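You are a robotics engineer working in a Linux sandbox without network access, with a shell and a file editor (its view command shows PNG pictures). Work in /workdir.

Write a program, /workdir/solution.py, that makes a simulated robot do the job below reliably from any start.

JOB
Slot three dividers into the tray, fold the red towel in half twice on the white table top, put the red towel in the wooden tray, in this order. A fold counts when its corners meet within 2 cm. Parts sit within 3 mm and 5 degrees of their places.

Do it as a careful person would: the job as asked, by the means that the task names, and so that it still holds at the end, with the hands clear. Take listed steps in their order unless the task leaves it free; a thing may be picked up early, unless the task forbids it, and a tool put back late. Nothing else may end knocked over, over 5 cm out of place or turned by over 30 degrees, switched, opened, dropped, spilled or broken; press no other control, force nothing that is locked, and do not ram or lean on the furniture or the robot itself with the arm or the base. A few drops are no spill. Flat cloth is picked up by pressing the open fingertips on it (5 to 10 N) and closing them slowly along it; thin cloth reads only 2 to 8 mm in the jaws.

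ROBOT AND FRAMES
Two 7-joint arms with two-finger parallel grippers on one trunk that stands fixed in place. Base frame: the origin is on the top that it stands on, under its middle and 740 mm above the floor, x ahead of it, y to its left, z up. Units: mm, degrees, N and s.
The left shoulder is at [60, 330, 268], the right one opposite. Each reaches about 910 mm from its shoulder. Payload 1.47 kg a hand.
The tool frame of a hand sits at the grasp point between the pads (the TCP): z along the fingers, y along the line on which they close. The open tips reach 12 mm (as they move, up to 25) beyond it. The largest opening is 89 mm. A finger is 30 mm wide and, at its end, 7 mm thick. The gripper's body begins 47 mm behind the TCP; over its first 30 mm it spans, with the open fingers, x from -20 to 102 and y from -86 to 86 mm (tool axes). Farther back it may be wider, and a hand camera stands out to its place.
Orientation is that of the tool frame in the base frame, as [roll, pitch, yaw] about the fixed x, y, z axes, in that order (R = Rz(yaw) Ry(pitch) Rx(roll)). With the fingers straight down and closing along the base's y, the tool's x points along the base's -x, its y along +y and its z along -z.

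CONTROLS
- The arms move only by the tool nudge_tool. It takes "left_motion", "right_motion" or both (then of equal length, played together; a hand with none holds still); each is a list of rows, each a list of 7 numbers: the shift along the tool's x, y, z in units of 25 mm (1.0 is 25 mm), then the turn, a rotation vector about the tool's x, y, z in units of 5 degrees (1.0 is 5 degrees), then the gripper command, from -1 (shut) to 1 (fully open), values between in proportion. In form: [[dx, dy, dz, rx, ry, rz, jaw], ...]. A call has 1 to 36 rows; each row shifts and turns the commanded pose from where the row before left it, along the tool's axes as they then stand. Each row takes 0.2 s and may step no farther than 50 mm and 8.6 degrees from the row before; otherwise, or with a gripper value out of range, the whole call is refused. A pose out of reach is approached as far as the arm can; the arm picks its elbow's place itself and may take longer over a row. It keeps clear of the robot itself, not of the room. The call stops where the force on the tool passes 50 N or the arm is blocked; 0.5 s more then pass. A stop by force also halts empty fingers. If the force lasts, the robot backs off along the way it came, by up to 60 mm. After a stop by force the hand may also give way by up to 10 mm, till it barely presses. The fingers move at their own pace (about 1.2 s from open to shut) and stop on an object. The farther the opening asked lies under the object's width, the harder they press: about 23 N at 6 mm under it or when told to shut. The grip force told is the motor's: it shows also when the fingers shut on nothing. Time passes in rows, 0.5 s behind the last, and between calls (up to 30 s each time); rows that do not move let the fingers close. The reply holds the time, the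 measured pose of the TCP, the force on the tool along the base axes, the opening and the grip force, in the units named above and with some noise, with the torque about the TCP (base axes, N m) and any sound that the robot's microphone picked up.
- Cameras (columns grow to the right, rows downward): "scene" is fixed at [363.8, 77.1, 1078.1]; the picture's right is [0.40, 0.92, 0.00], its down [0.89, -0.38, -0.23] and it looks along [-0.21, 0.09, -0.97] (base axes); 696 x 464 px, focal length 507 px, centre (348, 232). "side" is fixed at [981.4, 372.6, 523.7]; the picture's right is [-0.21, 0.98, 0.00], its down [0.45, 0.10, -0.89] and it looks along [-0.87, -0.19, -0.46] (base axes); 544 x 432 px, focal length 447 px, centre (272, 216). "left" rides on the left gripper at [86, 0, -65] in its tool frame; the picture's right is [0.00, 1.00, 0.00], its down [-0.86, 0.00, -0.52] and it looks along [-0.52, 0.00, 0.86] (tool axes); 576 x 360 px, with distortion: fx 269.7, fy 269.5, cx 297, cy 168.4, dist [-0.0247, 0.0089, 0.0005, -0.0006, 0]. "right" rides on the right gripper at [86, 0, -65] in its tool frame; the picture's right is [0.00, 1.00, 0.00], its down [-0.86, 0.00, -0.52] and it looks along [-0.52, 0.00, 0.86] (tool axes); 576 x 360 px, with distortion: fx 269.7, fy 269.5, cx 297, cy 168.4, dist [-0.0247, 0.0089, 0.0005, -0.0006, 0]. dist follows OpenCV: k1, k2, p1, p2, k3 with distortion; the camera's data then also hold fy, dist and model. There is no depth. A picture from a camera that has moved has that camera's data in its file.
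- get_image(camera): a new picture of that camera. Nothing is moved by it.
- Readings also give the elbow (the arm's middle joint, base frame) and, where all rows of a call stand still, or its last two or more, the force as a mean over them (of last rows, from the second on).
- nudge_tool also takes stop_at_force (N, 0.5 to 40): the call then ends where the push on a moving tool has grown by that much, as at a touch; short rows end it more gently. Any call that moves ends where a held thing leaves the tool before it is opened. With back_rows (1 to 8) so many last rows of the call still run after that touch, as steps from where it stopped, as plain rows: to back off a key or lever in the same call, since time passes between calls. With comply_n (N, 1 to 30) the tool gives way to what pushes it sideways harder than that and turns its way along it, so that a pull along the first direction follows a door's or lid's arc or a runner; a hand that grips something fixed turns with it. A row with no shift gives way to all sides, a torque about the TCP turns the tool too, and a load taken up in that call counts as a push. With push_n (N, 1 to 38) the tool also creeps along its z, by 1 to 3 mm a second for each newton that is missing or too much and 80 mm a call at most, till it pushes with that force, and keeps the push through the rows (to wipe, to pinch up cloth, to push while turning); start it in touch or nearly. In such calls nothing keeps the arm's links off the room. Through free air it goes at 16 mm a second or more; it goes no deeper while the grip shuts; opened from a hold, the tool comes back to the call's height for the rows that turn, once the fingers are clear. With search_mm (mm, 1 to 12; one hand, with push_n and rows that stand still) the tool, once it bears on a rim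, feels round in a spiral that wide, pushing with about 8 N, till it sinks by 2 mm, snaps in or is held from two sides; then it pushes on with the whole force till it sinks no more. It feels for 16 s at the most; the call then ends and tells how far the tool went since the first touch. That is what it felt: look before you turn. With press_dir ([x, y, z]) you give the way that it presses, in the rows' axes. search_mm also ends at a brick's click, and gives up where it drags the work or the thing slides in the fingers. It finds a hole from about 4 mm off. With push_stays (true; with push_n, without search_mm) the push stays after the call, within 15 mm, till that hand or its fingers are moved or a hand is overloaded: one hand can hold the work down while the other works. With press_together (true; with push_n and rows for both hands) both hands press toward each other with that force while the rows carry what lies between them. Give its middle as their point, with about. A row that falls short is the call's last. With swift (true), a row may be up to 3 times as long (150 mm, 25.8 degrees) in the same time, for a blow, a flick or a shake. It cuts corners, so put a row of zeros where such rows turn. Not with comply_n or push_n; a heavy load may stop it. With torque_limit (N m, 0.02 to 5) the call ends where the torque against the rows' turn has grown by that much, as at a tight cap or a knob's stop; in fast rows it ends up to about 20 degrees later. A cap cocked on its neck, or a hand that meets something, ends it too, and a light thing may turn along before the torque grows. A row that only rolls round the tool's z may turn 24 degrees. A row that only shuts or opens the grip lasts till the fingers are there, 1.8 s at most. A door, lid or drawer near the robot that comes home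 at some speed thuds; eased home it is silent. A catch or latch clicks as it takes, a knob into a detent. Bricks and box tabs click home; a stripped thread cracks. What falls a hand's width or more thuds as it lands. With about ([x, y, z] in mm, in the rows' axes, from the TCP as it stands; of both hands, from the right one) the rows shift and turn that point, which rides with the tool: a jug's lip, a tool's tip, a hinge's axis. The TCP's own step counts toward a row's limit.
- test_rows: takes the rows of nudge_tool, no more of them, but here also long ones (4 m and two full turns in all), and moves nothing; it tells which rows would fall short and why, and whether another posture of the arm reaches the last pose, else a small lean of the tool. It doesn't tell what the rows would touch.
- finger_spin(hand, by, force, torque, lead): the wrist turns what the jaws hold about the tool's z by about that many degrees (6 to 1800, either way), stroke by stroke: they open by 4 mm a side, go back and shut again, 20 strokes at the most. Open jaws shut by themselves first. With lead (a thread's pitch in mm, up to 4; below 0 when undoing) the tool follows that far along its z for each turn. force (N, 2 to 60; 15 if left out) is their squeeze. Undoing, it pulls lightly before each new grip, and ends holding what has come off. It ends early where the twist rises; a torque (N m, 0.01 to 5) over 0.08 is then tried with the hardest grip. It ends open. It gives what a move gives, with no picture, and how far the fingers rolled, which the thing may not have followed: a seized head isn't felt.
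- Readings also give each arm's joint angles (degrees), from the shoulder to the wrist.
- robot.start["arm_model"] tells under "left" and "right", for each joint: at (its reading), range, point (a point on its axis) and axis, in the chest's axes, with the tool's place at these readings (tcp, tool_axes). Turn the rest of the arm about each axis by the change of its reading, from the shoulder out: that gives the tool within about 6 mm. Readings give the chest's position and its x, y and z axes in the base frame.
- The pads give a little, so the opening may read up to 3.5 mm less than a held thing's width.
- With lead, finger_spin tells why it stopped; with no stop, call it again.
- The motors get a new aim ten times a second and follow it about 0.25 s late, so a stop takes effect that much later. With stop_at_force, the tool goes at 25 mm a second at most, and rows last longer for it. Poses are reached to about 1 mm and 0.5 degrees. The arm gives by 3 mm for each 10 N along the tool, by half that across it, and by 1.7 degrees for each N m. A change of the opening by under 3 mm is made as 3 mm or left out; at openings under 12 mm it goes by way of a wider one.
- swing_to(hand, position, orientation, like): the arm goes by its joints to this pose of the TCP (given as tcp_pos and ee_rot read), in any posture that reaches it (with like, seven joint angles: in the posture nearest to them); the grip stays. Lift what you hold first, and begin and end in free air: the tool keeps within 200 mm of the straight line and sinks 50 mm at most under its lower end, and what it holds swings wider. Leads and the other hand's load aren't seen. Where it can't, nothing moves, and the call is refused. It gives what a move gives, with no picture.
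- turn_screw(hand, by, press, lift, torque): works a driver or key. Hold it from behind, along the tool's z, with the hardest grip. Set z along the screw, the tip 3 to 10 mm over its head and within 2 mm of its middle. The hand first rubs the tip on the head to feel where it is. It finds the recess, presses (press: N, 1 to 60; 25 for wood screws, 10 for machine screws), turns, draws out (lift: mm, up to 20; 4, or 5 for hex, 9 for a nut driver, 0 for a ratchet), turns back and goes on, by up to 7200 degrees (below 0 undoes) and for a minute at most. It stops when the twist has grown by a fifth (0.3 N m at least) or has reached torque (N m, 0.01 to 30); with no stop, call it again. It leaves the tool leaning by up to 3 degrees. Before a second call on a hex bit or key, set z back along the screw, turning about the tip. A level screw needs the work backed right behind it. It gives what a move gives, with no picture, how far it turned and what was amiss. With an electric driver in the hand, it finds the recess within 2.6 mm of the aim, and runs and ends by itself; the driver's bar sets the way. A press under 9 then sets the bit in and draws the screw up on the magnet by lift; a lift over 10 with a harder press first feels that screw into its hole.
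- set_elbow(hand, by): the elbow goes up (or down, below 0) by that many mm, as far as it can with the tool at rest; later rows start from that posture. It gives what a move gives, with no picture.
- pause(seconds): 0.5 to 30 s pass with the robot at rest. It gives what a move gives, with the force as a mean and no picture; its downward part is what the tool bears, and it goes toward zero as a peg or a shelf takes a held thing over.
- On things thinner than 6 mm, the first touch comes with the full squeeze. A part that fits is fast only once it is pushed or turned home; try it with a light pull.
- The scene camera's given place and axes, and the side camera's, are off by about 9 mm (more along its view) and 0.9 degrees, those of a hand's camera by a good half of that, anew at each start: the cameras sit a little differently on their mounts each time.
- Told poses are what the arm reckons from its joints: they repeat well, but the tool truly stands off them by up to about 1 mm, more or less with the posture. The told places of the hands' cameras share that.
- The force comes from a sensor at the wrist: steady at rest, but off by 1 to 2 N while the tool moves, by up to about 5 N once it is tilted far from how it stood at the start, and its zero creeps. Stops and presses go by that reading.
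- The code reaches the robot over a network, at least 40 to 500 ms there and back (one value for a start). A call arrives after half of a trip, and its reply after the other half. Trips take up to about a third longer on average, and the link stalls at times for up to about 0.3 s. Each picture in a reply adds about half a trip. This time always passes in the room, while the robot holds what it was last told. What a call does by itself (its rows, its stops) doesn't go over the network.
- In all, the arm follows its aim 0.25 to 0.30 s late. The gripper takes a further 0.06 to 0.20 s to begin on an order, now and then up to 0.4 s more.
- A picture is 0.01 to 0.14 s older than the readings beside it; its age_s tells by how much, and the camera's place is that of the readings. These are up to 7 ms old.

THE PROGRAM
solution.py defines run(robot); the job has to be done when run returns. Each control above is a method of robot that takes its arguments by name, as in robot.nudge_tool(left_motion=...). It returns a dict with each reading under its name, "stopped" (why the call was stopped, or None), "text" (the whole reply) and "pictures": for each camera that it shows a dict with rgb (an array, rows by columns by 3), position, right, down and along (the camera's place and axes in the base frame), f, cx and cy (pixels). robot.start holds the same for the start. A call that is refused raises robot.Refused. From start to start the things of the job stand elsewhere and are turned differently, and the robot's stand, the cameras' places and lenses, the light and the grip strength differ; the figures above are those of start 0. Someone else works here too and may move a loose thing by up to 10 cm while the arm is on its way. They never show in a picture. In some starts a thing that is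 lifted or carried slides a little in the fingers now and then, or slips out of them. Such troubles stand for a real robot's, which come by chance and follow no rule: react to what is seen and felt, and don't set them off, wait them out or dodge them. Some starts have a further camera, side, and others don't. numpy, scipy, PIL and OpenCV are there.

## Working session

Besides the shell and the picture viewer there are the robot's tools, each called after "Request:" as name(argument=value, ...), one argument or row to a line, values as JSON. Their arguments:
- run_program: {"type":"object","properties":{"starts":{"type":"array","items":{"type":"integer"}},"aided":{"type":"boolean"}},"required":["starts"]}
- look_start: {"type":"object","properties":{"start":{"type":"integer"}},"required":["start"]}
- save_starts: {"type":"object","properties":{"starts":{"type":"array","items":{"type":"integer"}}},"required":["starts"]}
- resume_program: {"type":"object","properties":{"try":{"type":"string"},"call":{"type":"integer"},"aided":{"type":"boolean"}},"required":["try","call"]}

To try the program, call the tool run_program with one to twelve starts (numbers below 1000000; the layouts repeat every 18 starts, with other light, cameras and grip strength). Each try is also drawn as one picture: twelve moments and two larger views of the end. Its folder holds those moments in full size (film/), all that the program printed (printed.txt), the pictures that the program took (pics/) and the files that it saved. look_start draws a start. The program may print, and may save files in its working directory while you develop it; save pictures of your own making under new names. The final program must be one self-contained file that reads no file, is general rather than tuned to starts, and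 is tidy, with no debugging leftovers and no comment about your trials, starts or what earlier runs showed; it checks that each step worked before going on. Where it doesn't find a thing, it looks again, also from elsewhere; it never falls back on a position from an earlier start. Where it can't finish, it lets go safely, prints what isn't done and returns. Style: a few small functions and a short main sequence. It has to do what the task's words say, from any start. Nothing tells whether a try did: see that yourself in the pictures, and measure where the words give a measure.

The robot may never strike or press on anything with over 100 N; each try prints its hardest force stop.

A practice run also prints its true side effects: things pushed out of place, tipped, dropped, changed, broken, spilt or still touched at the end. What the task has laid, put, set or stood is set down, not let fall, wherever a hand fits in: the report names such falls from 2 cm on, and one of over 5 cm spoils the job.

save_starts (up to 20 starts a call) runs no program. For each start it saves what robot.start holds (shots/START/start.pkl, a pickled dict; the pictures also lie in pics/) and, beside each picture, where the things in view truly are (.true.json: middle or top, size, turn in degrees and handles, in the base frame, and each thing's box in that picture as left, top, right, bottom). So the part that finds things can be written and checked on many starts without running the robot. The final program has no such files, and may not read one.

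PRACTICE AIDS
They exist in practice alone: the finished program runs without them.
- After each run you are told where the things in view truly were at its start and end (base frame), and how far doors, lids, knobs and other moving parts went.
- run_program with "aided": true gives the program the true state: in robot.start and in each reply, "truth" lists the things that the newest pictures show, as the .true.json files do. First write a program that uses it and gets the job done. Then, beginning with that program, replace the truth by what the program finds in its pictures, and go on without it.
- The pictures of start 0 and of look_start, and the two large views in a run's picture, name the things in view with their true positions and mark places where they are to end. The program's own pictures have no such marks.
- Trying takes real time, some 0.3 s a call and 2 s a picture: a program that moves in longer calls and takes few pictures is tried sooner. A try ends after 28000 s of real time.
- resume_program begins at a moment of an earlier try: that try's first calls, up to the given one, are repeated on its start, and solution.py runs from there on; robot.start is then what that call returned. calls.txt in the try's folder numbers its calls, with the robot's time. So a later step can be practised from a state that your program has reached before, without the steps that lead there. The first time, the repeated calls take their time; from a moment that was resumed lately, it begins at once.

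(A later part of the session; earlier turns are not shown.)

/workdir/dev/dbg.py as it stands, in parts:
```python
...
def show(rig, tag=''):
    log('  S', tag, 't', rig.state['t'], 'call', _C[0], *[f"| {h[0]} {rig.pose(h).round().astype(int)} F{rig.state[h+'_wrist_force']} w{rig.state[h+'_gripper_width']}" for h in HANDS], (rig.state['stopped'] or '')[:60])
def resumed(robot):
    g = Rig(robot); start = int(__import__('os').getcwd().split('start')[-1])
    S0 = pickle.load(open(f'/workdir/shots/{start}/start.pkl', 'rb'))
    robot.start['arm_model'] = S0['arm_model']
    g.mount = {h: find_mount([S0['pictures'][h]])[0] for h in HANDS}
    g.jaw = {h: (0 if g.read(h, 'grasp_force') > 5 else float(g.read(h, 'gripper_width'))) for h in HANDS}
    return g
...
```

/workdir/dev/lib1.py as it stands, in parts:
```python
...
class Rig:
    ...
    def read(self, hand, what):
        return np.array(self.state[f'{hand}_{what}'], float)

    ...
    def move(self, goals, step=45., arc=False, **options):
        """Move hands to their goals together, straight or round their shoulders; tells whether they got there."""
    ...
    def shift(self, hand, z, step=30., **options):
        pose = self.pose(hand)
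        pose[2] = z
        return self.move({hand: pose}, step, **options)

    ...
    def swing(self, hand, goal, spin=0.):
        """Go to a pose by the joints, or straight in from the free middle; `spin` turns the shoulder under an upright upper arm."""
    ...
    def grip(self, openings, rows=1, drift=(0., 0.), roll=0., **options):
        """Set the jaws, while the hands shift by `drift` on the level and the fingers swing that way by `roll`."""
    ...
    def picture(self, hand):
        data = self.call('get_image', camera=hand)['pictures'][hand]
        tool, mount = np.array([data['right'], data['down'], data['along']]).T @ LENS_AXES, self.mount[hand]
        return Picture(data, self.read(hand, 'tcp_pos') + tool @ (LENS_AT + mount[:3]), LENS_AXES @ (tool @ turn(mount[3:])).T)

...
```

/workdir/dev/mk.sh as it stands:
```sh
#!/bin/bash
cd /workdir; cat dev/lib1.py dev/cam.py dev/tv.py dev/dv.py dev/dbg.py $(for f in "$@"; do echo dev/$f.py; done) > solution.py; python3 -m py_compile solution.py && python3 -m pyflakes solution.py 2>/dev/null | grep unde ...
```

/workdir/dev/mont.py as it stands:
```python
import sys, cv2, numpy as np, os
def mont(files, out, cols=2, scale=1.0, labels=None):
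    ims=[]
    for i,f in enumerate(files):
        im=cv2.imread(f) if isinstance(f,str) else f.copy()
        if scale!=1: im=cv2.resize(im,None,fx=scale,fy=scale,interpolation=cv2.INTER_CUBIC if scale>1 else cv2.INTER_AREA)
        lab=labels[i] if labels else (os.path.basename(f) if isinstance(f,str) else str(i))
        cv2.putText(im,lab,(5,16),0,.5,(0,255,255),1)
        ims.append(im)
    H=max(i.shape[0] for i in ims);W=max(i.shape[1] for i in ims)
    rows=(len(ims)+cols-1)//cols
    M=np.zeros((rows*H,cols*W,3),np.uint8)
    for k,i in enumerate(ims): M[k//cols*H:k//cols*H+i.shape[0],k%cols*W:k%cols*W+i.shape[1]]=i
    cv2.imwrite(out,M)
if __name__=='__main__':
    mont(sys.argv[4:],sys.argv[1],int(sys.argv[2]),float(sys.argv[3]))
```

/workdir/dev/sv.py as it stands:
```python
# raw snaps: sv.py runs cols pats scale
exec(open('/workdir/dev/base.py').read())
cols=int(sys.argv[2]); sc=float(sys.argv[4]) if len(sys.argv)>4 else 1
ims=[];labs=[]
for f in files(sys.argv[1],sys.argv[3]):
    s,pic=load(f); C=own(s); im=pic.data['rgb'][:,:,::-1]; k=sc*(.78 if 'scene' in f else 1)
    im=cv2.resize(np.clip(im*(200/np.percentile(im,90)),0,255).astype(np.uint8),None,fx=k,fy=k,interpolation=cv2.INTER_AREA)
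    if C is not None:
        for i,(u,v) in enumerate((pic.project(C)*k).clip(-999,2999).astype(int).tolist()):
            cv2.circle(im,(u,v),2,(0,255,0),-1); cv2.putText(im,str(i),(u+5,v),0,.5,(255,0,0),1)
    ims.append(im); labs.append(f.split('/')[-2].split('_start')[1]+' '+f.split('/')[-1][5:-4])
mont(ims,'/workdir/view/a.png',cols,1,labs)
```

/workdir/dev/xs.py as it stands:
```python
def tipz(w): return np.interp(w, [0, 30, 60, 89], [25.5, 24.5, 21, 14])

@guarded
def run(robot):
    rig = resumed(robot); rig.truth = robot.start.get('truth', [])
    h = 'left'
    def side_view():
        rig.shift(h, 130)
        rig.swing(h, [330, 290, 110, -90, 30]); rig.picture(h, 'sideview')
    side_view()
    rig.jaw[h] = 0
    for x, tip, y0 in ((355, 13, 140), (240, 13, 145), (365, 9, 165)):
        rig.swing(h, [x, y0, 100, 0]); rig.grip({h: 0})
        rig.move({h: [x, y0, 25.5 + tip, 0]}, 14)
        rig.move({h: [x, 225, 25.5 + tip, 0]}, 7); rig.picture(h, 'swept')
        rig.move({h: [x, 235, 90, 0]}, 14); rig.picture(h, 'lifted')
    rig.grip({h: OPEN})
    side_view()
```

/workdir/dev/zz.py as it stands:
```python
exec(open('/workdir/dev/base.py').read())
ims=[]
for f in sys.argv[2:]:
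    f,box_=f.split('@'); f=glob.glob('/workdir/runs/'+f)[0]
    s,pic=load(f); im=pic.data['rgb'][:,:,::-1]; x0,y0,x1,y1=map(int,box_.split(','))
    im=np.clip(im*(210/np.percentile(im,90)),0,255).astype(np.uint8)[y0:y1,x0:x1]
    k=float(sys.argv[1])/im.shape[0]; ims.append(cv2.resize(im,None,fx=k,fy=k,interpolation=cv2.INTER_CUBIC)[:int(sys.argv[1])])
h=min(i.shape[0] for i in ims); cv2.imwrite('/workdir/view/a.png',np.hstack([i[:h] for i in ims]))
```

```bash
cd /workdir && cat runs/077_start8/log.txt | cut -c1-220; python3 dev/sv.py 077 2 'left' 1.0 2>&1 | tail -3; cat dev/base.py
```

```text
  T #1 sideview t 387.4 call 3 ([[419, 203, 18], [425, 195, 1], [422, 207, 1], [418, 159, 21]], 0.26, 22.0, 'spread', 52)
  T #2 swept t 398.6 call 8 ([[419, 203, 17], [425, 195, 1], [422, 207, 1], [417, 161, 23]], 0.26, 23.0, 'spread', 51)
  T #3 lifted t 400.3 call 10 ([[419, 203, 17], [425, 195, 1], [422, 207, 1], [417, 161, 23]], 0.26, 23.0, 'spread', 51)
  T #4 swept t 407.6 call 15 ([[419, 203, 17], [425, 195, 1], [423, 207, 1], [417, 161, 23]], 0.26, 23.0, 'spread', 51)
  T #5 lifted t 409.2 call 17 ([[419, 203, 17], [425, 195, 1], [423, 207, 1], [417, 161, 23]], 0.26, 23.0, 'spread', 51)
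  T #6 swept t 415.7 call 22 ([[421, 233, 11], [427, 223, 1], [423, 234, 1], [415, 218, 28]], 0.26, 28.0, 'spread', 32)
  T #7 lifted t 417.6 call 24 ([[424, 232, 10], [428, 224, 1], [424, 234, 1], [423, 210, 24]], 0.26, 27.0, 'spread', 33)
  T #8 sideview t 424.6 call 28 ([[424, 232, 10], [428, 224, 1], [424, 234, 1], [423, 210, 24]], 0.26, 27.0, 'spread', 33)
  File "/workdir/dev/mont.py", line 10, in mont
    H=max(i.shape[0] for i in ims);W=max(i.shape[1] for i in ims)
ValueError: max() iterable argument is empty
import sys,pickle,glob,time,os
sys.path.insert(0,'/workdir/dev')
exec(''.join(open(f'/workdir/dev/{n}.py').read() for n in ('lib1','cam','tv','dv')))
LOG=[]
def log(*a): LOG.append(' '.join(map(str,a)))
from mont import mont
np.set_printoptions(precision=1,suppress=True,linewidth=200)
_M={}
def mount_of(st,h):
    if (st,h) not in _M: _M[st,h]=find_mount([pickle.load(open(f'/workdir/shots/{st}/start.pkl','rb'))['pictures'][h]])[0]
    return _M[st,h]
def load(f):
    S=pickle.load(open(f,'rb')); h=list(S['pictures'])[0]; p=S['pictures'][h]
    if h not in HANDS: return S,Picture({'dist':np.zeros(5),'fy':p['f'],**p},np.array(p['position']),np.array([p['right'],p['down'],p['along']]))
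    if 'place' in S: return S,Picture(p,*S['place'])
    m=mount_of(int(f.split('/')[-2].split('start')[1]),h)
    R=np.array([p['right'],p['down'],p['along']]).T@LENS_AXES
    tcp=np.array(S[h+'_tcp_pos']) if h+'_tcp_pos' in S else p['position']-R@LENS_AT
    return S,Picture(p,tcp+R@(LENS_AT+m[:3]),LENS_AXES@turn(m[3:]).T@R.T)
def own(S):
    T=[t for t in S.get('truth',[]) if t['name']=='red towel']
    return np.array(T[0]['own_corners']) if T else None
def ortho(pic,c,S,res=1.,z=2.,ang=0):
    s=np.arange(-S/2,S/2,res); g=grid(s,s)@turn([0,0,ang])[:2,:2].T
    uv=pic.project(lifted(g+c[:2],z)).astype(np.float32); rgb=pic.data['rgb']
    return np.clip(cv2.remap(np.ascontiguousarray(rgb[:,:,::-1]),uv[...,0],uv[...,1],cv2.INTER_LINEAR)*(210/np.percentile(rgb,90)),0,255).astype(np.uint8)
def files(runs,pats):
    return [f for r in runs.split(',') for d in sorted(glob.glob('/workdir/runs/'+r)) for f in sorted(glob.glob(d+'/snap_*')) if any(p in f.split('/')[-1] for p in pats.split(','))]
```

View /workdir/view/a.png

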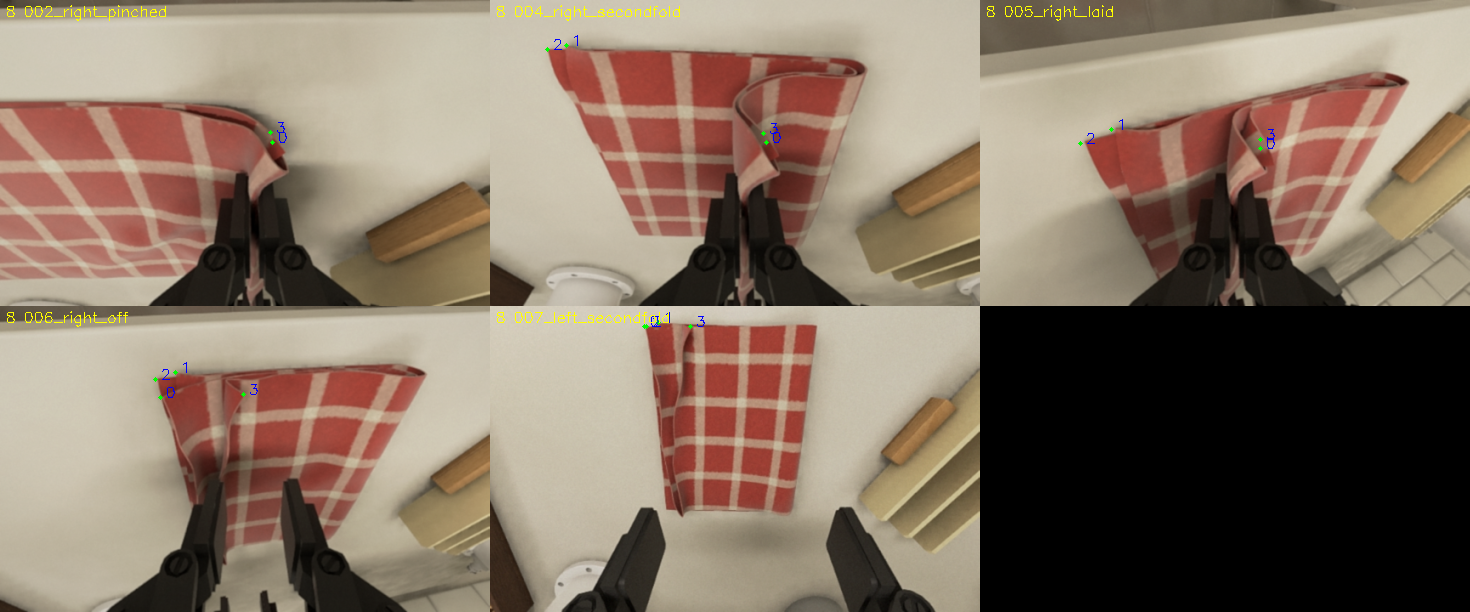

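```bash
cd /workdir && python3 dev/sv.py '077*' 3 'left' 0.9 2>&1 | tail -3
```

```text
(no output)
```

View /workdir/view/a.png

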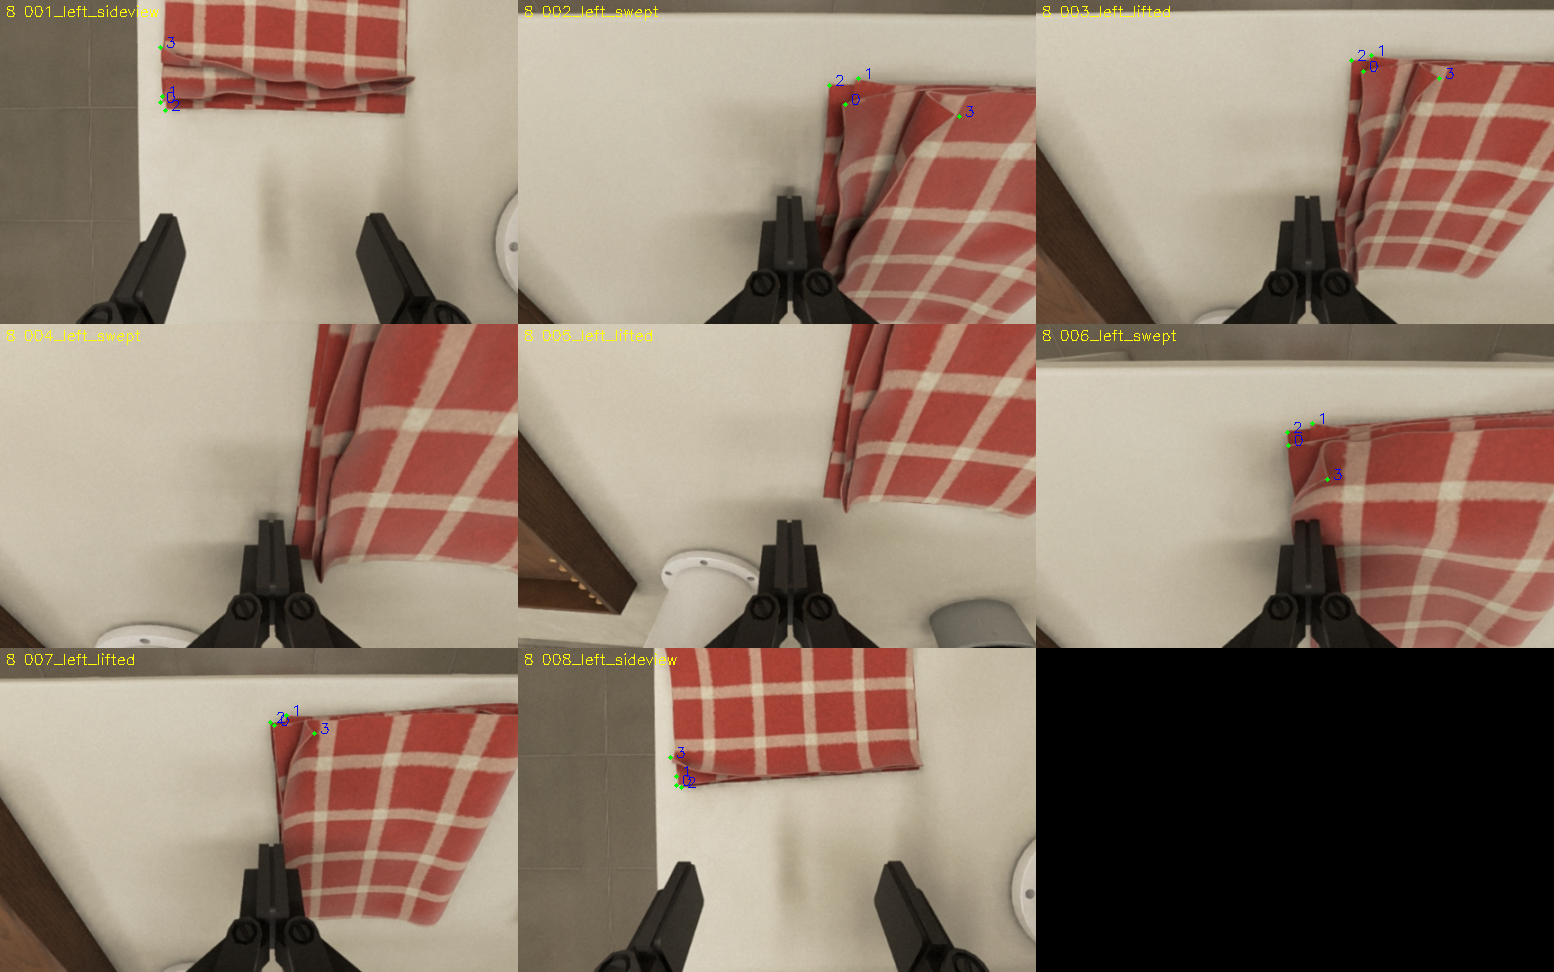

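```bash
cd /workdir && for r in 070 071 074; do echo "=== $r"; awk '/^def outer_corner|^def second_fold/{c++} {a[NR]=$0} END{}' runs/${r}_start8/solution.py; tail -n 75 runs/${r}_start8/solution.py | grep -n -i -B1 -A12 'laid' | head -34 | cut -c1-200; grep -v '^  S' runs/${r}_start8/log.txt | cut -c1-170 | tail -14; done
```

```text
=== 070
4-    carry(rig, [at(-95, 215, 30), at(-110, 170, 30), at(-20, 115, 30), at(45, 85, 30), at(72, 52, 25)], 9)
5:    truth(rig, 'laid') #D
6-    rig.grip({hand: 36}, 4)
7-    rig.move(at(85, 120, 25), 10)
8-    square_up(rig, hand, place + [107, -50 * side], np.diag([1., -side]), name, 6)
9-def outer_corner(outline, ways):
10-    way = outline @ ways
11-    tip = way[way.sum(1).argmax()]
12-    return ways @ np.percentile(way[np.linalg.norm(way - tip, axis=1) < 35], 85, axis=0)
13-
14-def second_fold(rig, side):
15-    near, far = HANDS[::side]
16-    out = {near: -1, far: 1}
17-    outline = towel_outline(rig.look(near, [380, 80 * side], 300), 3)
--
34-    carry(rig, [at(65, 60, 15), at(40, 38, 25)], 8)
35:    truth(rig, 'laid'); rig.picture(far, 'laid'); show(rig)
36-    rig.grip(dict.fromkeys(HANDS, 30), 3)
37-    rig.move(at(35, 80, 10), 10)
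38-    rig.grip(dict.fromkeys(HANDS, 0))
39-    rig.picture(far, 'off')
40-    rig.move(at(70, 70), 20); rig.move(at(68, 44), 12); rig.move(at(18, 37), 7)
41-    rig.picture(far, 'swept')
42-    rig.move(at(18, 24), 3, stop_at_force=4); show(rig, 'press')
43-    rig.move(at(18, 70), 12)
44-    rig.picture(far, 'ironed')
45-    rig.move(at(90, 220))
46-    rig.park(far)
47-
  T #10 swept t 364.4 call 33 ([[409, 185, 14], [410, 188, 1], [408, 194, 1], [408, 182, 14]], 0.27, 20.0, 'spread', 17)
  T #11 ironed t 367.8 call 36 ([[409, 186, 14], [410, 189, 1], [409, 195, 1], [406, 182, 45]], 0.27, 45.0, 'spread', 45)
  T #12 stow t 380.4 call 42 ([[409, 185, 14], [410, 189, 1], [409, 195, 1], [410, 171, 21]], 0.27, 21.0, 'spread', 31)
packet [304.2 115.7] -2.438232421875 [207.5 159.1]
  T #13 pinched t 397.5 call 49 ([[403, 174, 15], [405, 177, 2], [403, 183, 1], [394, 153, 21]], 0.23, 45.0, 'spread', 37)
  T #14 turned t 409.4 call 57 ([[204, 221, 16], [202, 217, 3], [204, 209, 1], [212, 242, 21]], 0.22, 55.0, 'spread', 39)
  T #15 turned t 409.4 call 58 ([[204, 221, 16], [202, 217, 3], [204, 209, 1], [212, 242, 21]], 0.22, 55.0, 'spread', 39)
  T #16 rim t 413.9 call 61 ([[185, 379, 12], [182, 376, 3], [181, 340, 1], [193, 390, 16]], 0.21, 100.0, 'spread', 53)
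  T #17 rim t 413.9 call 62 ([[185, 379, 12], [182, 376, 3], [181, 340, 1], [193, 390, 16]], 0.21, 100.0, 'spread', 53)
  T #18 in t 418.1 call 65 ([[181, 465, 21], [180, 462, 9], [176, 451, 39], [190, 482, 27]], 0.21, 51.0, 'spread', 36)
  T #19 in t 418.1 call 66 ([[181, 465, 21], [180, 462, 9], [176, 451, 39], [190, 482, 27]], 0.21, 51.0, 'spread', 36)
  T #20 in t 419.9 call 68 ([[182, 494, 21], [180, 491, 9], [176, 451, 20], [191, 511, 27]], 0.25, 49.0, 'spread', 62)
  T #21 in t 419.9 call 69 ([[182, 494, 21], [180, 491, 9], [176, 451, 20], [191, 511, 27]], 0.25, 49.0, 'spread', 62)
  T #22 stow t 428.7 call 74 ([[182, 498, 21], [181, 494, 9], [176, 452, 7], [190, 515, 27]], 0.26, 47.0, 'spread', 67)
=== 071
3-    carry(rig, [at(-95, 215, 30), at(-110, 170, 30), at(-20, 115, 30), at(45, 85, 30), at(72, 52, 25)], 9)
4:    truth(rig, 'laid') #D
5-    rig.grip({hand: 36}, 4)
6-    rig.move(at(85, 120, 25), 10)
7-    square_up(rig, hand, place + [107, -50 * side], np.diag([1., -side]), name, 6)
8-def outer_corner(outline, ways):
9-    way = outline @ ways
10-    tip = way[way.sum(1).argmax()]
11-    return ways @ np.percentile(way[np.linalg.norm(way - tip, axis=1) < 35], 85, axis=0)
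12-
13-def second_fold(rig, side):
14-    near, far = HANDS[::side]
15-    out = {near: -1, far: 1}
16-    outline = towel_outline(rig.look(near, [380, 80 * side], 300), 3)
--
33-    carry(rig, [at(65, 60, 15), at(40, 38, 25)], 8)
34:    truth(rig, 'laid'); rig.picture(far, 'laid'); show(rig)
35-    rig.grip(dict.fromkeys(HANDS, 30), 3)
36-    rig.move(at(35, 80, 10), 10)
37-    rig.grip(dict.fromkeys(HANDS, 16))
38-    rig.picture(far, 'off')
39-    rig.move(at(80, 70), 20); rig.move(at(76, 44), 12); rig.move(at(30, 39), 7); rig.move(at(0, 38), 7)
40-    rig.picture(far, 'swept'); rig.picture(near, 'swept')
41-    rig.move(at(0, 24), 3, stop_at_force=4); show(rig, 'press')
42-    rig.move(at(0, 70), 12)
43-    rig.picture(near, 'ironed')
44-    rig.picture(far, 'ironed')
45-    rig.move(at(90, 220))
46-    rig.park(far)
  T #12 ironed t 367.4 call 38 ([[407, 198, 13], [409, 194, 1], [405, 202, 1], [403, 213, 45]], 0.26, 45.0, 'spread', 48)
  T #13 ironed t 367.4 call 39 ([[407, 198, 13], [409, 194, 1], [405, 202, 1], [403, 213, 45]], 0.26, 45.0, 'spread', 48)
  T #14 stow t 380.7 call 45 ([[407, 199, 8], [409, 194, 1], [405, 202, 1], [408, 194, 23]], 0.25, 27.0, 'spread', 23)
packet [302.2 128.5] -1.4081268310546875 [208.2 158.8]
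  T #15 spine t 396.2 call 52 ([[400, 175, 13], [403, 177, 2], [401, 195, 1], [401, 168, 22]], 0.22, 50.0, 'spread', 34)
  T #16 turned t 407.5 call 60 ([[187, 226, 12], [183, 226, 2], [184, 207, 1], [187, 232, 22]], 0.22, 62.0, 'spread', 32)
  T #17 turned t 407.5 call 61 ([[187, 226, 12], [183, 226, 2], [184, 207, 1], [187, 232, 22]], 0.22, 62.0, 'spread', 32)
  T #18 rim t 412.3 call 64 ([[175, 399, 8], [173, 398, 4], [178, 356, 1], [175, 396, 15]], 0.2, 106.0, 'spread', 43)
  T #19 rim t 412.3 call 65 ([[175, 399, 8], [173, 398, 4], [178, 356, 1], [175, 396, 15]], 0.2, 106.0, 'spread', 43)
  T #20 in t 415.9 call 68 ([[169, 464, 16], [167, 461, 11], [170, 485, 32], [171, 471, 28]], 0.19, 66.0, 'spread', 32)
  T #21 in t 415.9 call 69 ([[169, 464, 16], [167, 461, 11], [170, 484, 33], [171, 470, 28]], 0.18, 66.0, 'spread', 31)
  T #22 in t 417.8 call 71 ([[174, 479, 15], [174, 476, 9], [174, 480, 32], [175, 485, 26]], 0.21, 49.0, 'spread', 23)
  T #23 in t 417.8 call 72 ([[174, 479, 15], [174, 476, 9], [174, 480, 32], [175, 485, 26]], 0.21, 49.0, 'spread', 23)
  T #24 stow t 425.3 call 77 ([[174, 479, 15], [174, 476, 9], [174, 479, 32], [175, 484, 27]], 0.22, 47.0, 'spread', 23)
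=== 074
6-    carry(rig, [at(-95, 215, 30), at(-110, 170, 30), at(-20, 115, 30), at(45, 85, 30), at(72, 52, 25)], 9)
7:    truth(rig, 'laid') #D
8-    rig.grip({hand: 36}, 4)
9-    rig.move(at(85, 120, 25), 10)
10-    square_up(rig, hand, place + [107, -50 * side], np.diag([1., -side]), name, 6)
11-def outer_corner(outline, ways):
12-    way = outline @ ways
13-    tip = way[way.sum(1).argmax()]
14-    return ways @ np.percentile(way[np.linalg.norm(way - tip, axis=1) < 35], 85, axis=0)
15-
16-def second_fold(rig, side):
17-    near, far = HANDS[::side]
18-    out, inset = {near: -1, far: 1}, {near: 10, far: 26}
19-    outline = towel_outline(rig.look(near, [380, 80 * side], 300), 3)
--
37-    carry(rig, [at(78, 58, 15), at(54, 38, 25)], 8)
38:    rig.picture(far, 'laid'); show(rig)
39-    rig.jaw = dict.fromkeys(HANDS, 70)
40-    rig.move(at(62, 34), 4)
41-    rig.picture(far, 'off')
42-    rig.move(at(-25, 33), 7)
43-    rig.picture(far, 'swept')
44-    rig.move(at(-40, 80), 12)
45-    rig.picture(far, 'lifted'); rig.picture(near, 'lifted')
46-    rig.move(at(90, 220))
47-    rig.park(far)
48-
49-def stow(rig, side, place):
50-    hand = HANDS[::side][0]
seen {'left': array([206., 212.]), 'right': array([421. , 205.9])}
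  T #5 laid t 346.3 call 21 ([[420, 143, 20], [425, 200, 1], [422, 210, 1], [419, 144, 20]], 0.26, 43.0, 'spread', 69)
  T #6 off t 348.0 call 23 ([[418, 155, 25], [425, 201, 1], [422, 210, 1], [417, 157, 19]], 0.26, 37.0, 'spread', 60)
  T #7 swept t 351.5 call 25 ([[418, 208, 18], [425, 201, 1], [422, 211, 1], [415, 197, 27]], 0.26, 27.0, 'spread', 30)
  T #8 lifted t 353.3 call 27 ([[422, 214, 18], [429, 208, 1], [425, 217, 1], [416, 211, 73]], 0.25, 73.0, 'spread', 73)
  T #9 lifted t 353.3 call 28 ([[422, 214, 18], [429, 208, 1], [425, 217, 1], [416, 211, 73]], 0.25, 73.0, 'spread', 73)
  T #10 folded t 359.7 call 32 ([[425, 215, 11], [429, 208, 1], [425, 217, 1], [429, 195, 23]], 0.26, 26.0, 'spread', 31)
  T #11 stow t 365.1 call 35 ([[425, 215, 11], [429, 208, 1], [425, 217, 1], [429, 195, 23]], 0.26, 26.0, 'spread', 31)
packet [325.8 138. ] 0.0 [209. 158.]
  T #12 spine t 380.2 call 42 ([[421, 229, 12], [425, 221, 1], [422, 230, 1], [424, 204, 24]], 0.22, 53.0, 'spread', 34)
  T #13 turned t 391.6 call 50 ([[163, 271, 16], [158, 278, 1], [156, 267, 1], [178, 299, 23]], 0.21, 62.0, 'spread', 44)
  T #14 rim t 396.1 call 53 ([[184, 375, 10], [172, 381, 1], [175, 371, 1], [184, 402, 21]], 0.18, 112.0, 'spread', 37)
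  T #15 in t 401.8 call 57 ([[184, 471, 18], [172, 474, 8], [173, 466, 7], [184, 514, 28]], 0.22, 57.0, 'spread', 53)
  T #16 stow t 410.7 call 62 ([[183, 475, 19], [171, 478, 8], [172, 470, 7], [182, 518, 29]], 0.27, 35.0, 'spread', 53)
```

```bash
cd /workdir && cut -c1-190 runs/040_start8/log.txt | tail -50; ls runs/040_start8 | tail -30; cat dev/tv.py
```

```text
  S half t 242.9 call 4 | l [189 288  82  80   0] F[2.1, -2.5, 0.0] w2.0 | r [189  13  80 -80   0] F[-0.4, 3.1, 0.2] w2.5 
  T #1 half t 242.9 call 5 ([[449, -10, -51], [445, 305, -44], [180, 316, 51], [190, -2, 41]], 0.67, 72.0)
  T #2 run t 249.4 call 9 ([[449, -10, -51], [444, 305, -45], [192, 320, 2], [191, 10, 11]], 0.71, 37.0)
stripe [267. 305.] (array([280.2, 314.7]), 90.59662804746209, 0.2287928096498509)
  T #3 run t 251.7 call 11 ([[449, -10, -51], [444, 305, -45], [192, 320, 2], [191, 10, 11]], 0.71, 37.0)
stripe [278. -10.] (array([282.3,  -9. ]), -89.95109022322387, 0.2394178345334676)
  S pinched t 268.2 call 16 | l [282 293  42  90   0] F[0.6, 0.2, -0.2] w2.8 | r [278  26 155 -90  15] F[0.0, 0.2, 0.6] w88.8 
  S pinched t 284.6 call 21 | l [282 293  42  90   0] F[0.4, 0.1, -0.1] w2.8 | r [285  11  41 270   0] F[-0.3, 0.5, 0.4] w2.8 
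stretch 290 [0.3, 0.2, 0.2, 0.2, 1.2]
  S taut t 291.6 call 27 | l [350 295 271  85   0] F[0.4, -0.8, -0.1] w2.8 | r [350   5 270 -85   0] F[-0.4, 1.3, 0.4] w2.8 
  T #4 double t 291.6 call 28 ([[351, -11, 47], [344, 310, 49], [335, 318, 47], [335, 5, 53]], 0.06, 263.0)
  T #5 double t 297.4 call 31 ([[520, -12, 26], [517, 309, 28], [507, 318, 27], [503, 5, 33]], 0.08, 243.0)
  S laid t 303.6 call 32 | l [226 292  40  85   0] F[1.2, 0.6, 0.0] w2.8 | r [223  10  42 -85   0] F[-0.1, 0.1, 0.8] w2.8 
  T #6 landed t 303.6 call 33 ([[415, -11, 2], [416, 312, 1], [414, 321, 1], [415, -6, 1]], 0.49, 32.0)
  T #7 landed t 303.6 call 34 ([[415, -11, 2], [416, 312, 1], [414, 321, 1], [415, -6, 1]], 0.49, 32.0)
  T #8 run t 314.9 call 41 ([[415, -11, 2], [416, 312, 1], [414, 321, 1], [415, -6, 1]], 0.51, 9.0)
calls.txt
film
film.png
log.txt
pics
printed.txt
snap_001_scene_half.pkl
snap_002_left_run.pkl
snap_003_right_run.pkl
snap_004_scene_double.pkl
snap_005_scene_double.pkl
snap_006_left_landed.pkl
snap_007_right_landed.pkl
snap_008_left_run.pkl
solution.py


# ---------------------------------------------------------------- seeing the towel
LONG, SHORT, CHECK = 430., 320., 45.
MARGINS = ((39, 29), (39, 19), (29, 19), (29, 29))    # per corner: first stripe along its long and its short edge
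Corner = namedtuple('Corner', 'point inward name flaw gap')


def lifted(xy, z):
    return np.concatenate([xy, np.full(np.shape(xy)[:-1] + (1,), z)], -1)


def grid(xs, ys):
    return np.stack(np.meshgrid(xs, ys, indexing='ij'), -1).astype(float)


def redness(pic, xy, z=2.):
    _, red, yellow = pic.colour
    return pick(red - yellow * .8, pic.project(lifted(xy, z)))


def towel_outline(pic, z=2.):
    """The towel's outline at height z, a point every millimetre."""
    xy = grid(np.arange(-100, 650, 1.), np.arange(-760, 760, 1.))
    mask = (redness(pic, xy, z) > .42).astype(np.uint8)
    mask = cv2.morphologyEx(mask, cv2.MORPH_OPEN, np.ones((3, 3)))
    mask = cv2.morphologyEx(mask, cv2.MORPH_CLOSE, cv2.getStructuringElement(cv2.MORPH_ELLIPSE, (23, 23)))
    contours = [c for c in cv2.findContours(mask, cv2.RETR_EXTERNAL, cv2.CHAIN_APPROX_NONE)[0] if cv2.contourArea(c) > 900]
    need(contours, 'the towel is not in view')
    contour = max(contours, key=cv2.contourArea)[:, 0]
    points = gaussian_filter1d(xy[contour[:, 1], contour[:, 0]], 1., axis=0, mode='wrap')
    way = np.r_[0, np.cumsum(np.linalg.norm(np.diff(points, axis=0), axis=1))]
    points = np.stack([np.interp(np.arange(way[-1]), way, c) for c in points.T], 1)
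    return points[::int(np.sign(cv2.contourArea(points.astype(np.float32), True)))]


def tips(outline, arm=30):
    """The outline's sharp convex points, each with the bearing that leads inward."""
    behind, ahead = np.roll(outline, arm, 0) - outline, np.roll(outline, -arm, 0) - outline
    angle = (bearing(behind.T) - bearing(ahead.T)) % 360
    sharp = (angle == minimum_filter1d(angle, arm + 5, mode='wrap')) & (angle < 135)
    return zip(outline[sharp], (bearing(ahead.T) + angle / 2)[sharp])


def plaid(s, first):
    """Redness at distance s inside an edge whose first stripe lies at `first`."""
    return (.25 + .75 * np.clip((np.abs(wrap(s - first, CHECK)) - 5.2) / 4 + .5, 0, 1)) * np.clip(s / 3 + .5, 0, 1)


def corner_near(pic, spot, hand):
    """The tip of the outline near a spot that best matches one of the towel's corners; `flaw` is under 1 for a true one."""
    s, wide = np.arange(-14, 72., 2), np.arange(-52, 86., 2)
    mask = np.float32((s[:, None] + s > 30) | (np.minimum(s[:, None], s) < -2))
    kinds = [(name, np.float32(np.outer(*[plaid(s, first) for first in margins[::SIDE[hand]]]))) for name, margins in enumerate(MARGINS)]
    outline, found = towel_outline(pic), [Corner(spot, 0, 0, np.inf, 0)]
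    for tip, inward in tips(outline):
        for angle in inward + np.arange(-26, 27, 2) if np.linalg.norm(tip - spot) < 70 else ():
            ways = quadrant(angle - 45).T
            patch = np.nan_to_num(redness(pic, tip + grid(wide, wide) @ ways), nan=.6)
            patch = np.float32(np.clip(patch / max(.5, np.percentile(patch[30:, 30:], 80)), 0, 1))
            power = cv2.matchTemplate(patch ** 2, mask, cv2.TM_CCORR)
            for name, pattern in kinds:
                errors = power - 2 * cv2.matchTemplate(patch, pattern * mask, cv2.TM_CCORR) + np.sum(pattern ** 2 * mask)
                error, _, at, _ = cv2.minMaxLoc(errors)
                point = tip + (2 * np.array(at[::-1]) + wide[0] - s[0]) @ ways
                found.append(Corner(point, wrap(angle), name, np.sqrt(max(error, 0) / mask.sum()) / .15,
                                    np.linalg.norm(outline - point, axis=1).min()))
    return min(found, key=lambda corner: corner.flaw)


def red_mask(pic):
    """The largest red patch of a picture, with its pale stripes filled in."""
    _, red, yellow = pic.colour
    red = cv2.medianBlur(red - 1.2 * np.maximum(yellow, 0), 3)
    mask = cv2.morphologyEx(np.uint8(red > .13), cv2.MORPH_CLOSE, cv2.getStructuringElement(cv2.MORPH_ELLIPSE, (11, 11)))
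    labels = cv2.connectedComponents(mask)[1]
    sizes = np.bincount(labels[red > .45], minlength=1)
    sizes[0] = 200
    return (labels == sizes.argmax()) & (mask > 0)


def hanging_tips(pic):
    """Rays to the lowest points of the towel, lowest first, in a picture that is upside down."""
    mask = red_mask(pic)
    rows = gaussian_filter1d(np.where(mask.any(0), mask.argmax(0), 360.), .7) + 1e-6 * np.arange(mask.shape[1])
    columns = np.flatnonzero((rows == minimum_filter1d(rows, 25)) & mask.any(0))
    pixels = sorted(((u, mask[:, u].argmax()) for u in columns), key=lambda pixel: pixel[1])[:4]
    return pic.rays(pixels) if pixels else []


def lowest_tip(pics, axis):
    """The lowest tip of a towel that hangs about an upright axis, and how wide it looks in each picture; or None."""
    points = [meeting([pic.position for pic in pics], rays) for rays in product(*map(hanging_tips, pics))]
    points = [(tip[2] + 5 * miss, tip) for tip, miss in points if miss < 12 and np.linalg.norm(tip[:2] - axis) < 140]
    if not points:
        return None
    tip = min(points, key=lambda point: point[0])[1]
    across = np.arange(-45, 46.)[:, None]
    return tip, [np.nansum(pick(np.float32(red_mask(pic)), pic.project(tip + [0, 0, 25] + across * pic.axes[0]))) for pic in pics]


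def stripe_place(profile, s):
    """Where a profile of redness, sampled at the places s, has its pale stripes; and how clear they are."""
    wave = np.mean((np.mean(profile) - profile) * np.exp(2j * np.pi * s / CHECK)) / np.mean(profile)
    return np.angle(wave) / 2 / np.pi * CHECK, abs(wave)


def stripe_at_edge(pic, guess, outward):
    """Where the stripe nearest to `guess` meets the towel's edge, and the bearing out of that edge; or None."""
    way = (towel_outline(pic) - guess) @ quadrant(outward)
    near = (np.abs(way[:, 1]) < 40) & (np.abs(way[:, 0]) < 70)
    if near.sum() < 50:
        return None
    slope, offset = np.polyfit(way[near, 1], way[near, 0], 1)
    point, outward = guess + offset * unit(outward), outward - np.degrees(np.arctan(slope))
    s = np.arange(-CHECK, CHECK)
    place, clear = stripe_place(redness(pic, point + grid(np.arange(-40, -5, 3), s) @ quadrant(outward).T).mean(0), s)
    log('stripe', guess, point, outward, place, clear) #D
    return (point + place * unit(outward + 90), outward) if clear > .12 else None


def rectangle(outline):
    """Middle, heading and size of the smallest rectangle round an outline, and the share of it that is filled."""
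    heading = wrap(cv2.minAreaRect(np.float32(outline))[2], 90)
    low, high = np.percentile(outline @ quadrant(heading), [8, 92], axis=0)
    return quadrant(heading) @ (low + high) / 2, heading, high - low, cv2.contourArea(np.float32(outline)) / np.prod(high - low)


def corner_stack(pic, ways, name, z):
    """The folded towel's outer corner toward two ways (columns), and how far short of it corner `name` lies on top."""
    way = towel_outline(pic, z) @ ways
    tip = way[way.sum(1).argmax()]
    edges = way[np.linalg.norm(way - tip, axis=1) < 35].max(0)
    s = np.arange(CHECK) + 14
    patch = redness(pic, (edges - grid(s, s)) @ ways.T, z)
    return ways @ edges, np.array([stripe_place(patch.mean(1 - i), s - MARGINS[name][i] - 14)[0] + 14 for i in (0, 1)])
```

```bash
cd /workdir && ls runs/076_start8/snap* && python3 dev/zz.py 520 '076_start8/snap_004*@260,50,460,230' '076_start8/snap_005*@250,70,520,230' && cp view/a.png view/b.png && python3 dev/zz.py 520 '077_start8/snap_008*@150,60,480,180' 
```

```text
runs/076_start8/snap_001_left_secondfold.pkl
runs/076_start8/snap_002_right_pinched.pkl
runs/076_start8/snap_003_left_secondfold.pkl
runs/076_start8/snap_004_right_secondfold.pkl
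runs/076_start8/snap_005_right_laid.pkl
runs/076_start8/snap_006_right_off.pkl
runs/076_start8/snap_007_left_secondfold.pkl
```

View /workdir/view/b.png

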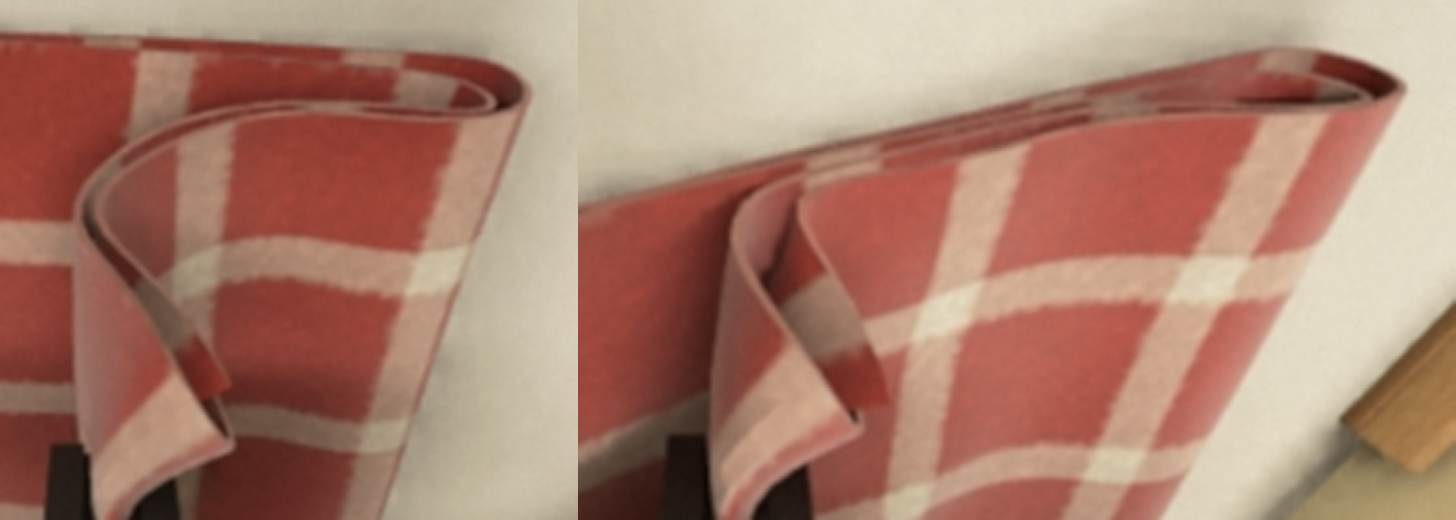

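View /workdir/view/a.png

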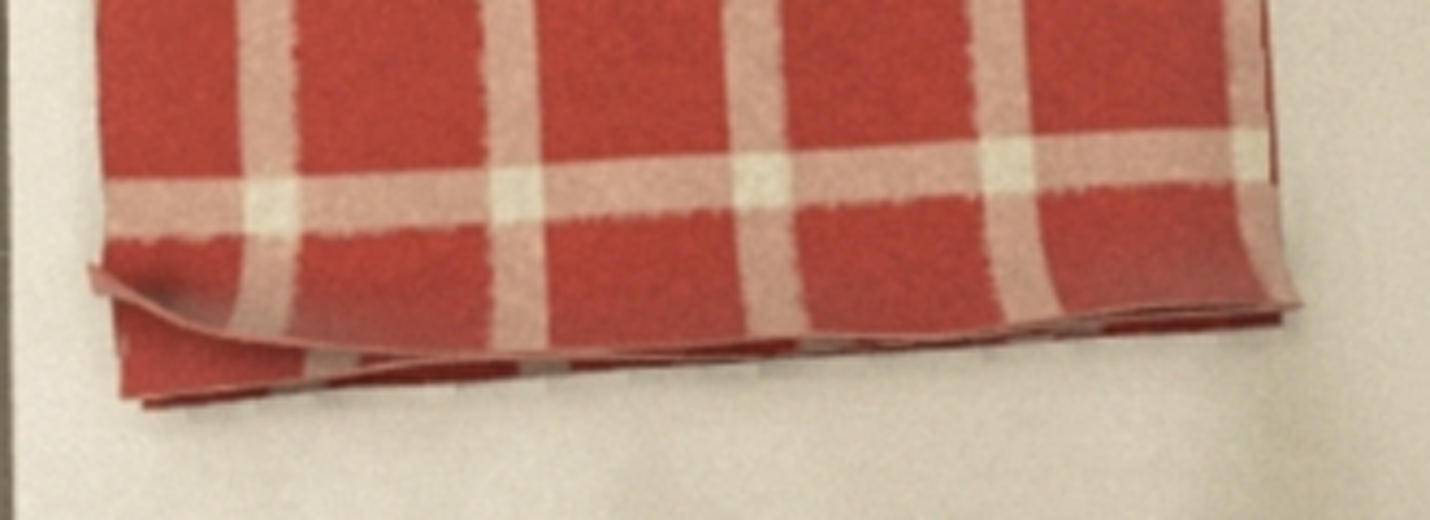

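```bash
cd /workdir && python3 - <<'E'
s=open('dev/xr.py').read()
stow=s[s.index('def stow('):s.index('@guarded')]
open('dev/xs.py','w').write(stow+'''
def smooth(rig, hand, xy, side):
    rig.jaw[hand] = 0
    rig.swing(hand, [*xy, 100, 0, 0, 4 * side]); rig.grip({hand: 0})
    rig.move({hand: [*xy, 45, 0, 0, 4 * side]}, 25)
    rig.move({hand: [*xy, 15, 0, 0, 4 * side]}, 4, stop_at_force=3); show(rig, 'down')
    rig.grip({hand: 72}, 16, (0, 36 * side), push_n=4); show(rig, 'spread')
    rig.picture(hand, 'spread')
    rig.shift(hand, 80, 12)
    rig.picture(hand, 'lifted')

@guarded
def run(robot):
    rig = resumed(robot); rig.truth = robot.start.get('truth', [])
    h = 'left'
    smooth(rig, h, (392, 143), 1)
    smooth(rig, h, (235, 143), 1)
    rig.shift(h, 130)
    rig.swing(h, [330, 290, 110, -90, 30]); rig.picture(h, 'sideview')
    stow(rig, 1, np.array([274., 550]))
''')
E
dev/mk.sh tow xs
```

```text
(no output)
```

Request:
resume_program(
  try="076_start8",
  call=207,
  aided=true,
)

```text
start 8: the program ran to its end; ended at 461 s after 49 calls; force stops 0; side effects: none; picture: runs/078_start8/film.png
truly, at the start (base frame, mm): tray divider middle [262.0, -159.0, 30.0], turned 145.0 degrees; tray divider middle [284.0, -126.0, 30.0], turned 145.0 degrees; tray divider middle [307.0, -93.0, 30.0], turned 145.0 degrees; red towel middle [210.0, 162.0, 20.0], its own corners [[270.0, 258.0, 1.0], [165.0, 260.0, 3.0], [83.0, 53.0, 1.0], [297.0, 104.0, 1.0]], 28% lying open; white table top top [100.0, 200.0, 0.0], turned 90.0 degrees; wooden tray top [274.0, 550.0, 6.0], turned 90.0 degrees; wooden tray middle [222.0, 550.0, 20.0], turned 90.0 degrees; slotted block middle [284.0, -126.0, 11.0], turned 145.0 degrees
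truly, at the end (base frame, mm): tray divider middle [262.0, -159.0, 30.0], turned 145.0 degrees; tray divider middle [284.0, -126.0, 30.0], turned 145.0 degrees; tray divider middle [307.0, -93.0, 30.0], turned 145.0 degrees; red towel middle [279.0, 564.0, 14.0], its own corners [[175.0, 492.0, 17.0], [173.0, 497.0, 7.0], [179.0, 480.0, 8.0], [173.0, 522.0, 27.0]], 23% lying open; white table top top [100.0, 200.0, 0.0], turned 90.0 degrees; wooden tray top [274.0, 550.0, 6.0], turned 90.0 degrees; wooden tray middle [222.0, 550.0, 20.0], turned 90.0 degrees
```

```bash
cd /workdir; cut -c1-170 runs/078_start8/log.txt; python3 dev/sv.py '078*' 3 'left' 0.85 2>&1 | tail -3
```

```text
  S down t 388.6 call 4 | l [392 142  29   0   0   4] F[1.1, -0.1, 2.0] w0.0 | r [ 320 -480  400    0   10    0] F[-0.4, -0.1, 0.6] w29.7 stopped in row 7 (left hand): th
  S spread t 392.4 call 5 | l [392 178  26   0   0   4] F[0.9, 0.1, 0.5] w71.7 | r [ 320 -480  400    0   10    0] F[-0.3, 0.0, 0.6] w29.7 
  T #1 spread t 392.4 call 6 ([[420, 203, 11], [428, 192, 1], [424, 204, 1], [420, 170, 24]], 0.26, 24.0, 'spread', 41)
  T #2 lifted t 394.2 call 8 ([[421, 203, 11], [428, 192, 1], [424, 204, 1], [422, 172, 22]], 0.26, 22.0, 'spread', 38)
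  S down t 400.8 call 12 | l [236 142  28   0   0   4] F[0.9, 0.3, 2.0] w0.0 | r [ 320 -480  400    0   10    0] F[-0.5, -0.1, 0.6] w29.7 stopped in row 7 (left hand): th
  S spread t 404.7 call 13 | l [236 178  24   0   0   3] F[0.6, -0.6, 2.6] w72.0 | r [ 320 -480  400    0   10    0] F[-0.4, 0.0, 0.7] w29.7 
  T #3 spread t 404.7 call 14 ([[420, 203, 11], [427, 193, 1], [424, 204, 1], [422, 172, 22]], 0.26, 22.0, 'spread', 38)
  T #4 lifted t 406.5 call 16 ([[420, 203, 11], [427, 193, 1], [424, 204, 1], [422, 172, 22]], 0.27, 22.0, 'spread', 38)
  T #5 sideview t 412.0 call 19 ([[420, 203, 11], [427, 193, 1], [424, 204, 1], [422, 172, 22]], 0.27, 22.0, 'spread', 38)
  T #6 stow t 417.8 call 22 ([[420, 203, 11], [427, 193, 1], [424, 204, 1], [422, 172, 22]], 0.27, 22.0, 'spread', 38)
packet [319.5 124.5] -1.635772705078125 [204.4 162.1]
  S closed t 431.0 call 27 | l [320 103  29 178   0   2] F[0.1, -1.3, 5.5] w6.7 | r [ 320 -480  400    0   10    0] F[-0.3, 0.0, 0.6] w29.7 
  S pinched t 432.3 call 28 | l [320 106  45 178   0   0] F[0.9, 0.5, 0.0] w6.4 | r [ 320 -480  400    0   10    0] F[-0.4, -0.1, 0.6] w29.7 
  T #7 spine t 432.3 call 29 ([[425, 191, 13], [430, 181, 1], [429, 193, 1], [424, 167, 18]], 0.19, 56.0, 'spread', 31)
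  T #8 turned t 443.5 call 37 ([[186, 231, 13], [181, 243, 1], [181, 231, 1], [190, 257, 21]], 0.18, 65.0, 'spread', 34)
  T #9 rim t 448.0 call 40 ([[175, 405, 3], [171, 416, 2], [173, 404, 1], [178, 407, 38]], 0.15, 110.0, 'spread', 37)
  T #10 in t 453.2 call 44 ([[176, 494, 18], [174, 499, 7], [180, 481, 8], [175, 527, 29]], 0.2, 52.0, 'spread', 50)
  T #11 stow t 460.5 call 49 ([[175, 492, 17], [173, 497, 7], [179, 480, 8], [173, 522, 27]], 0.23, 48.0, 'spread', 46)
```

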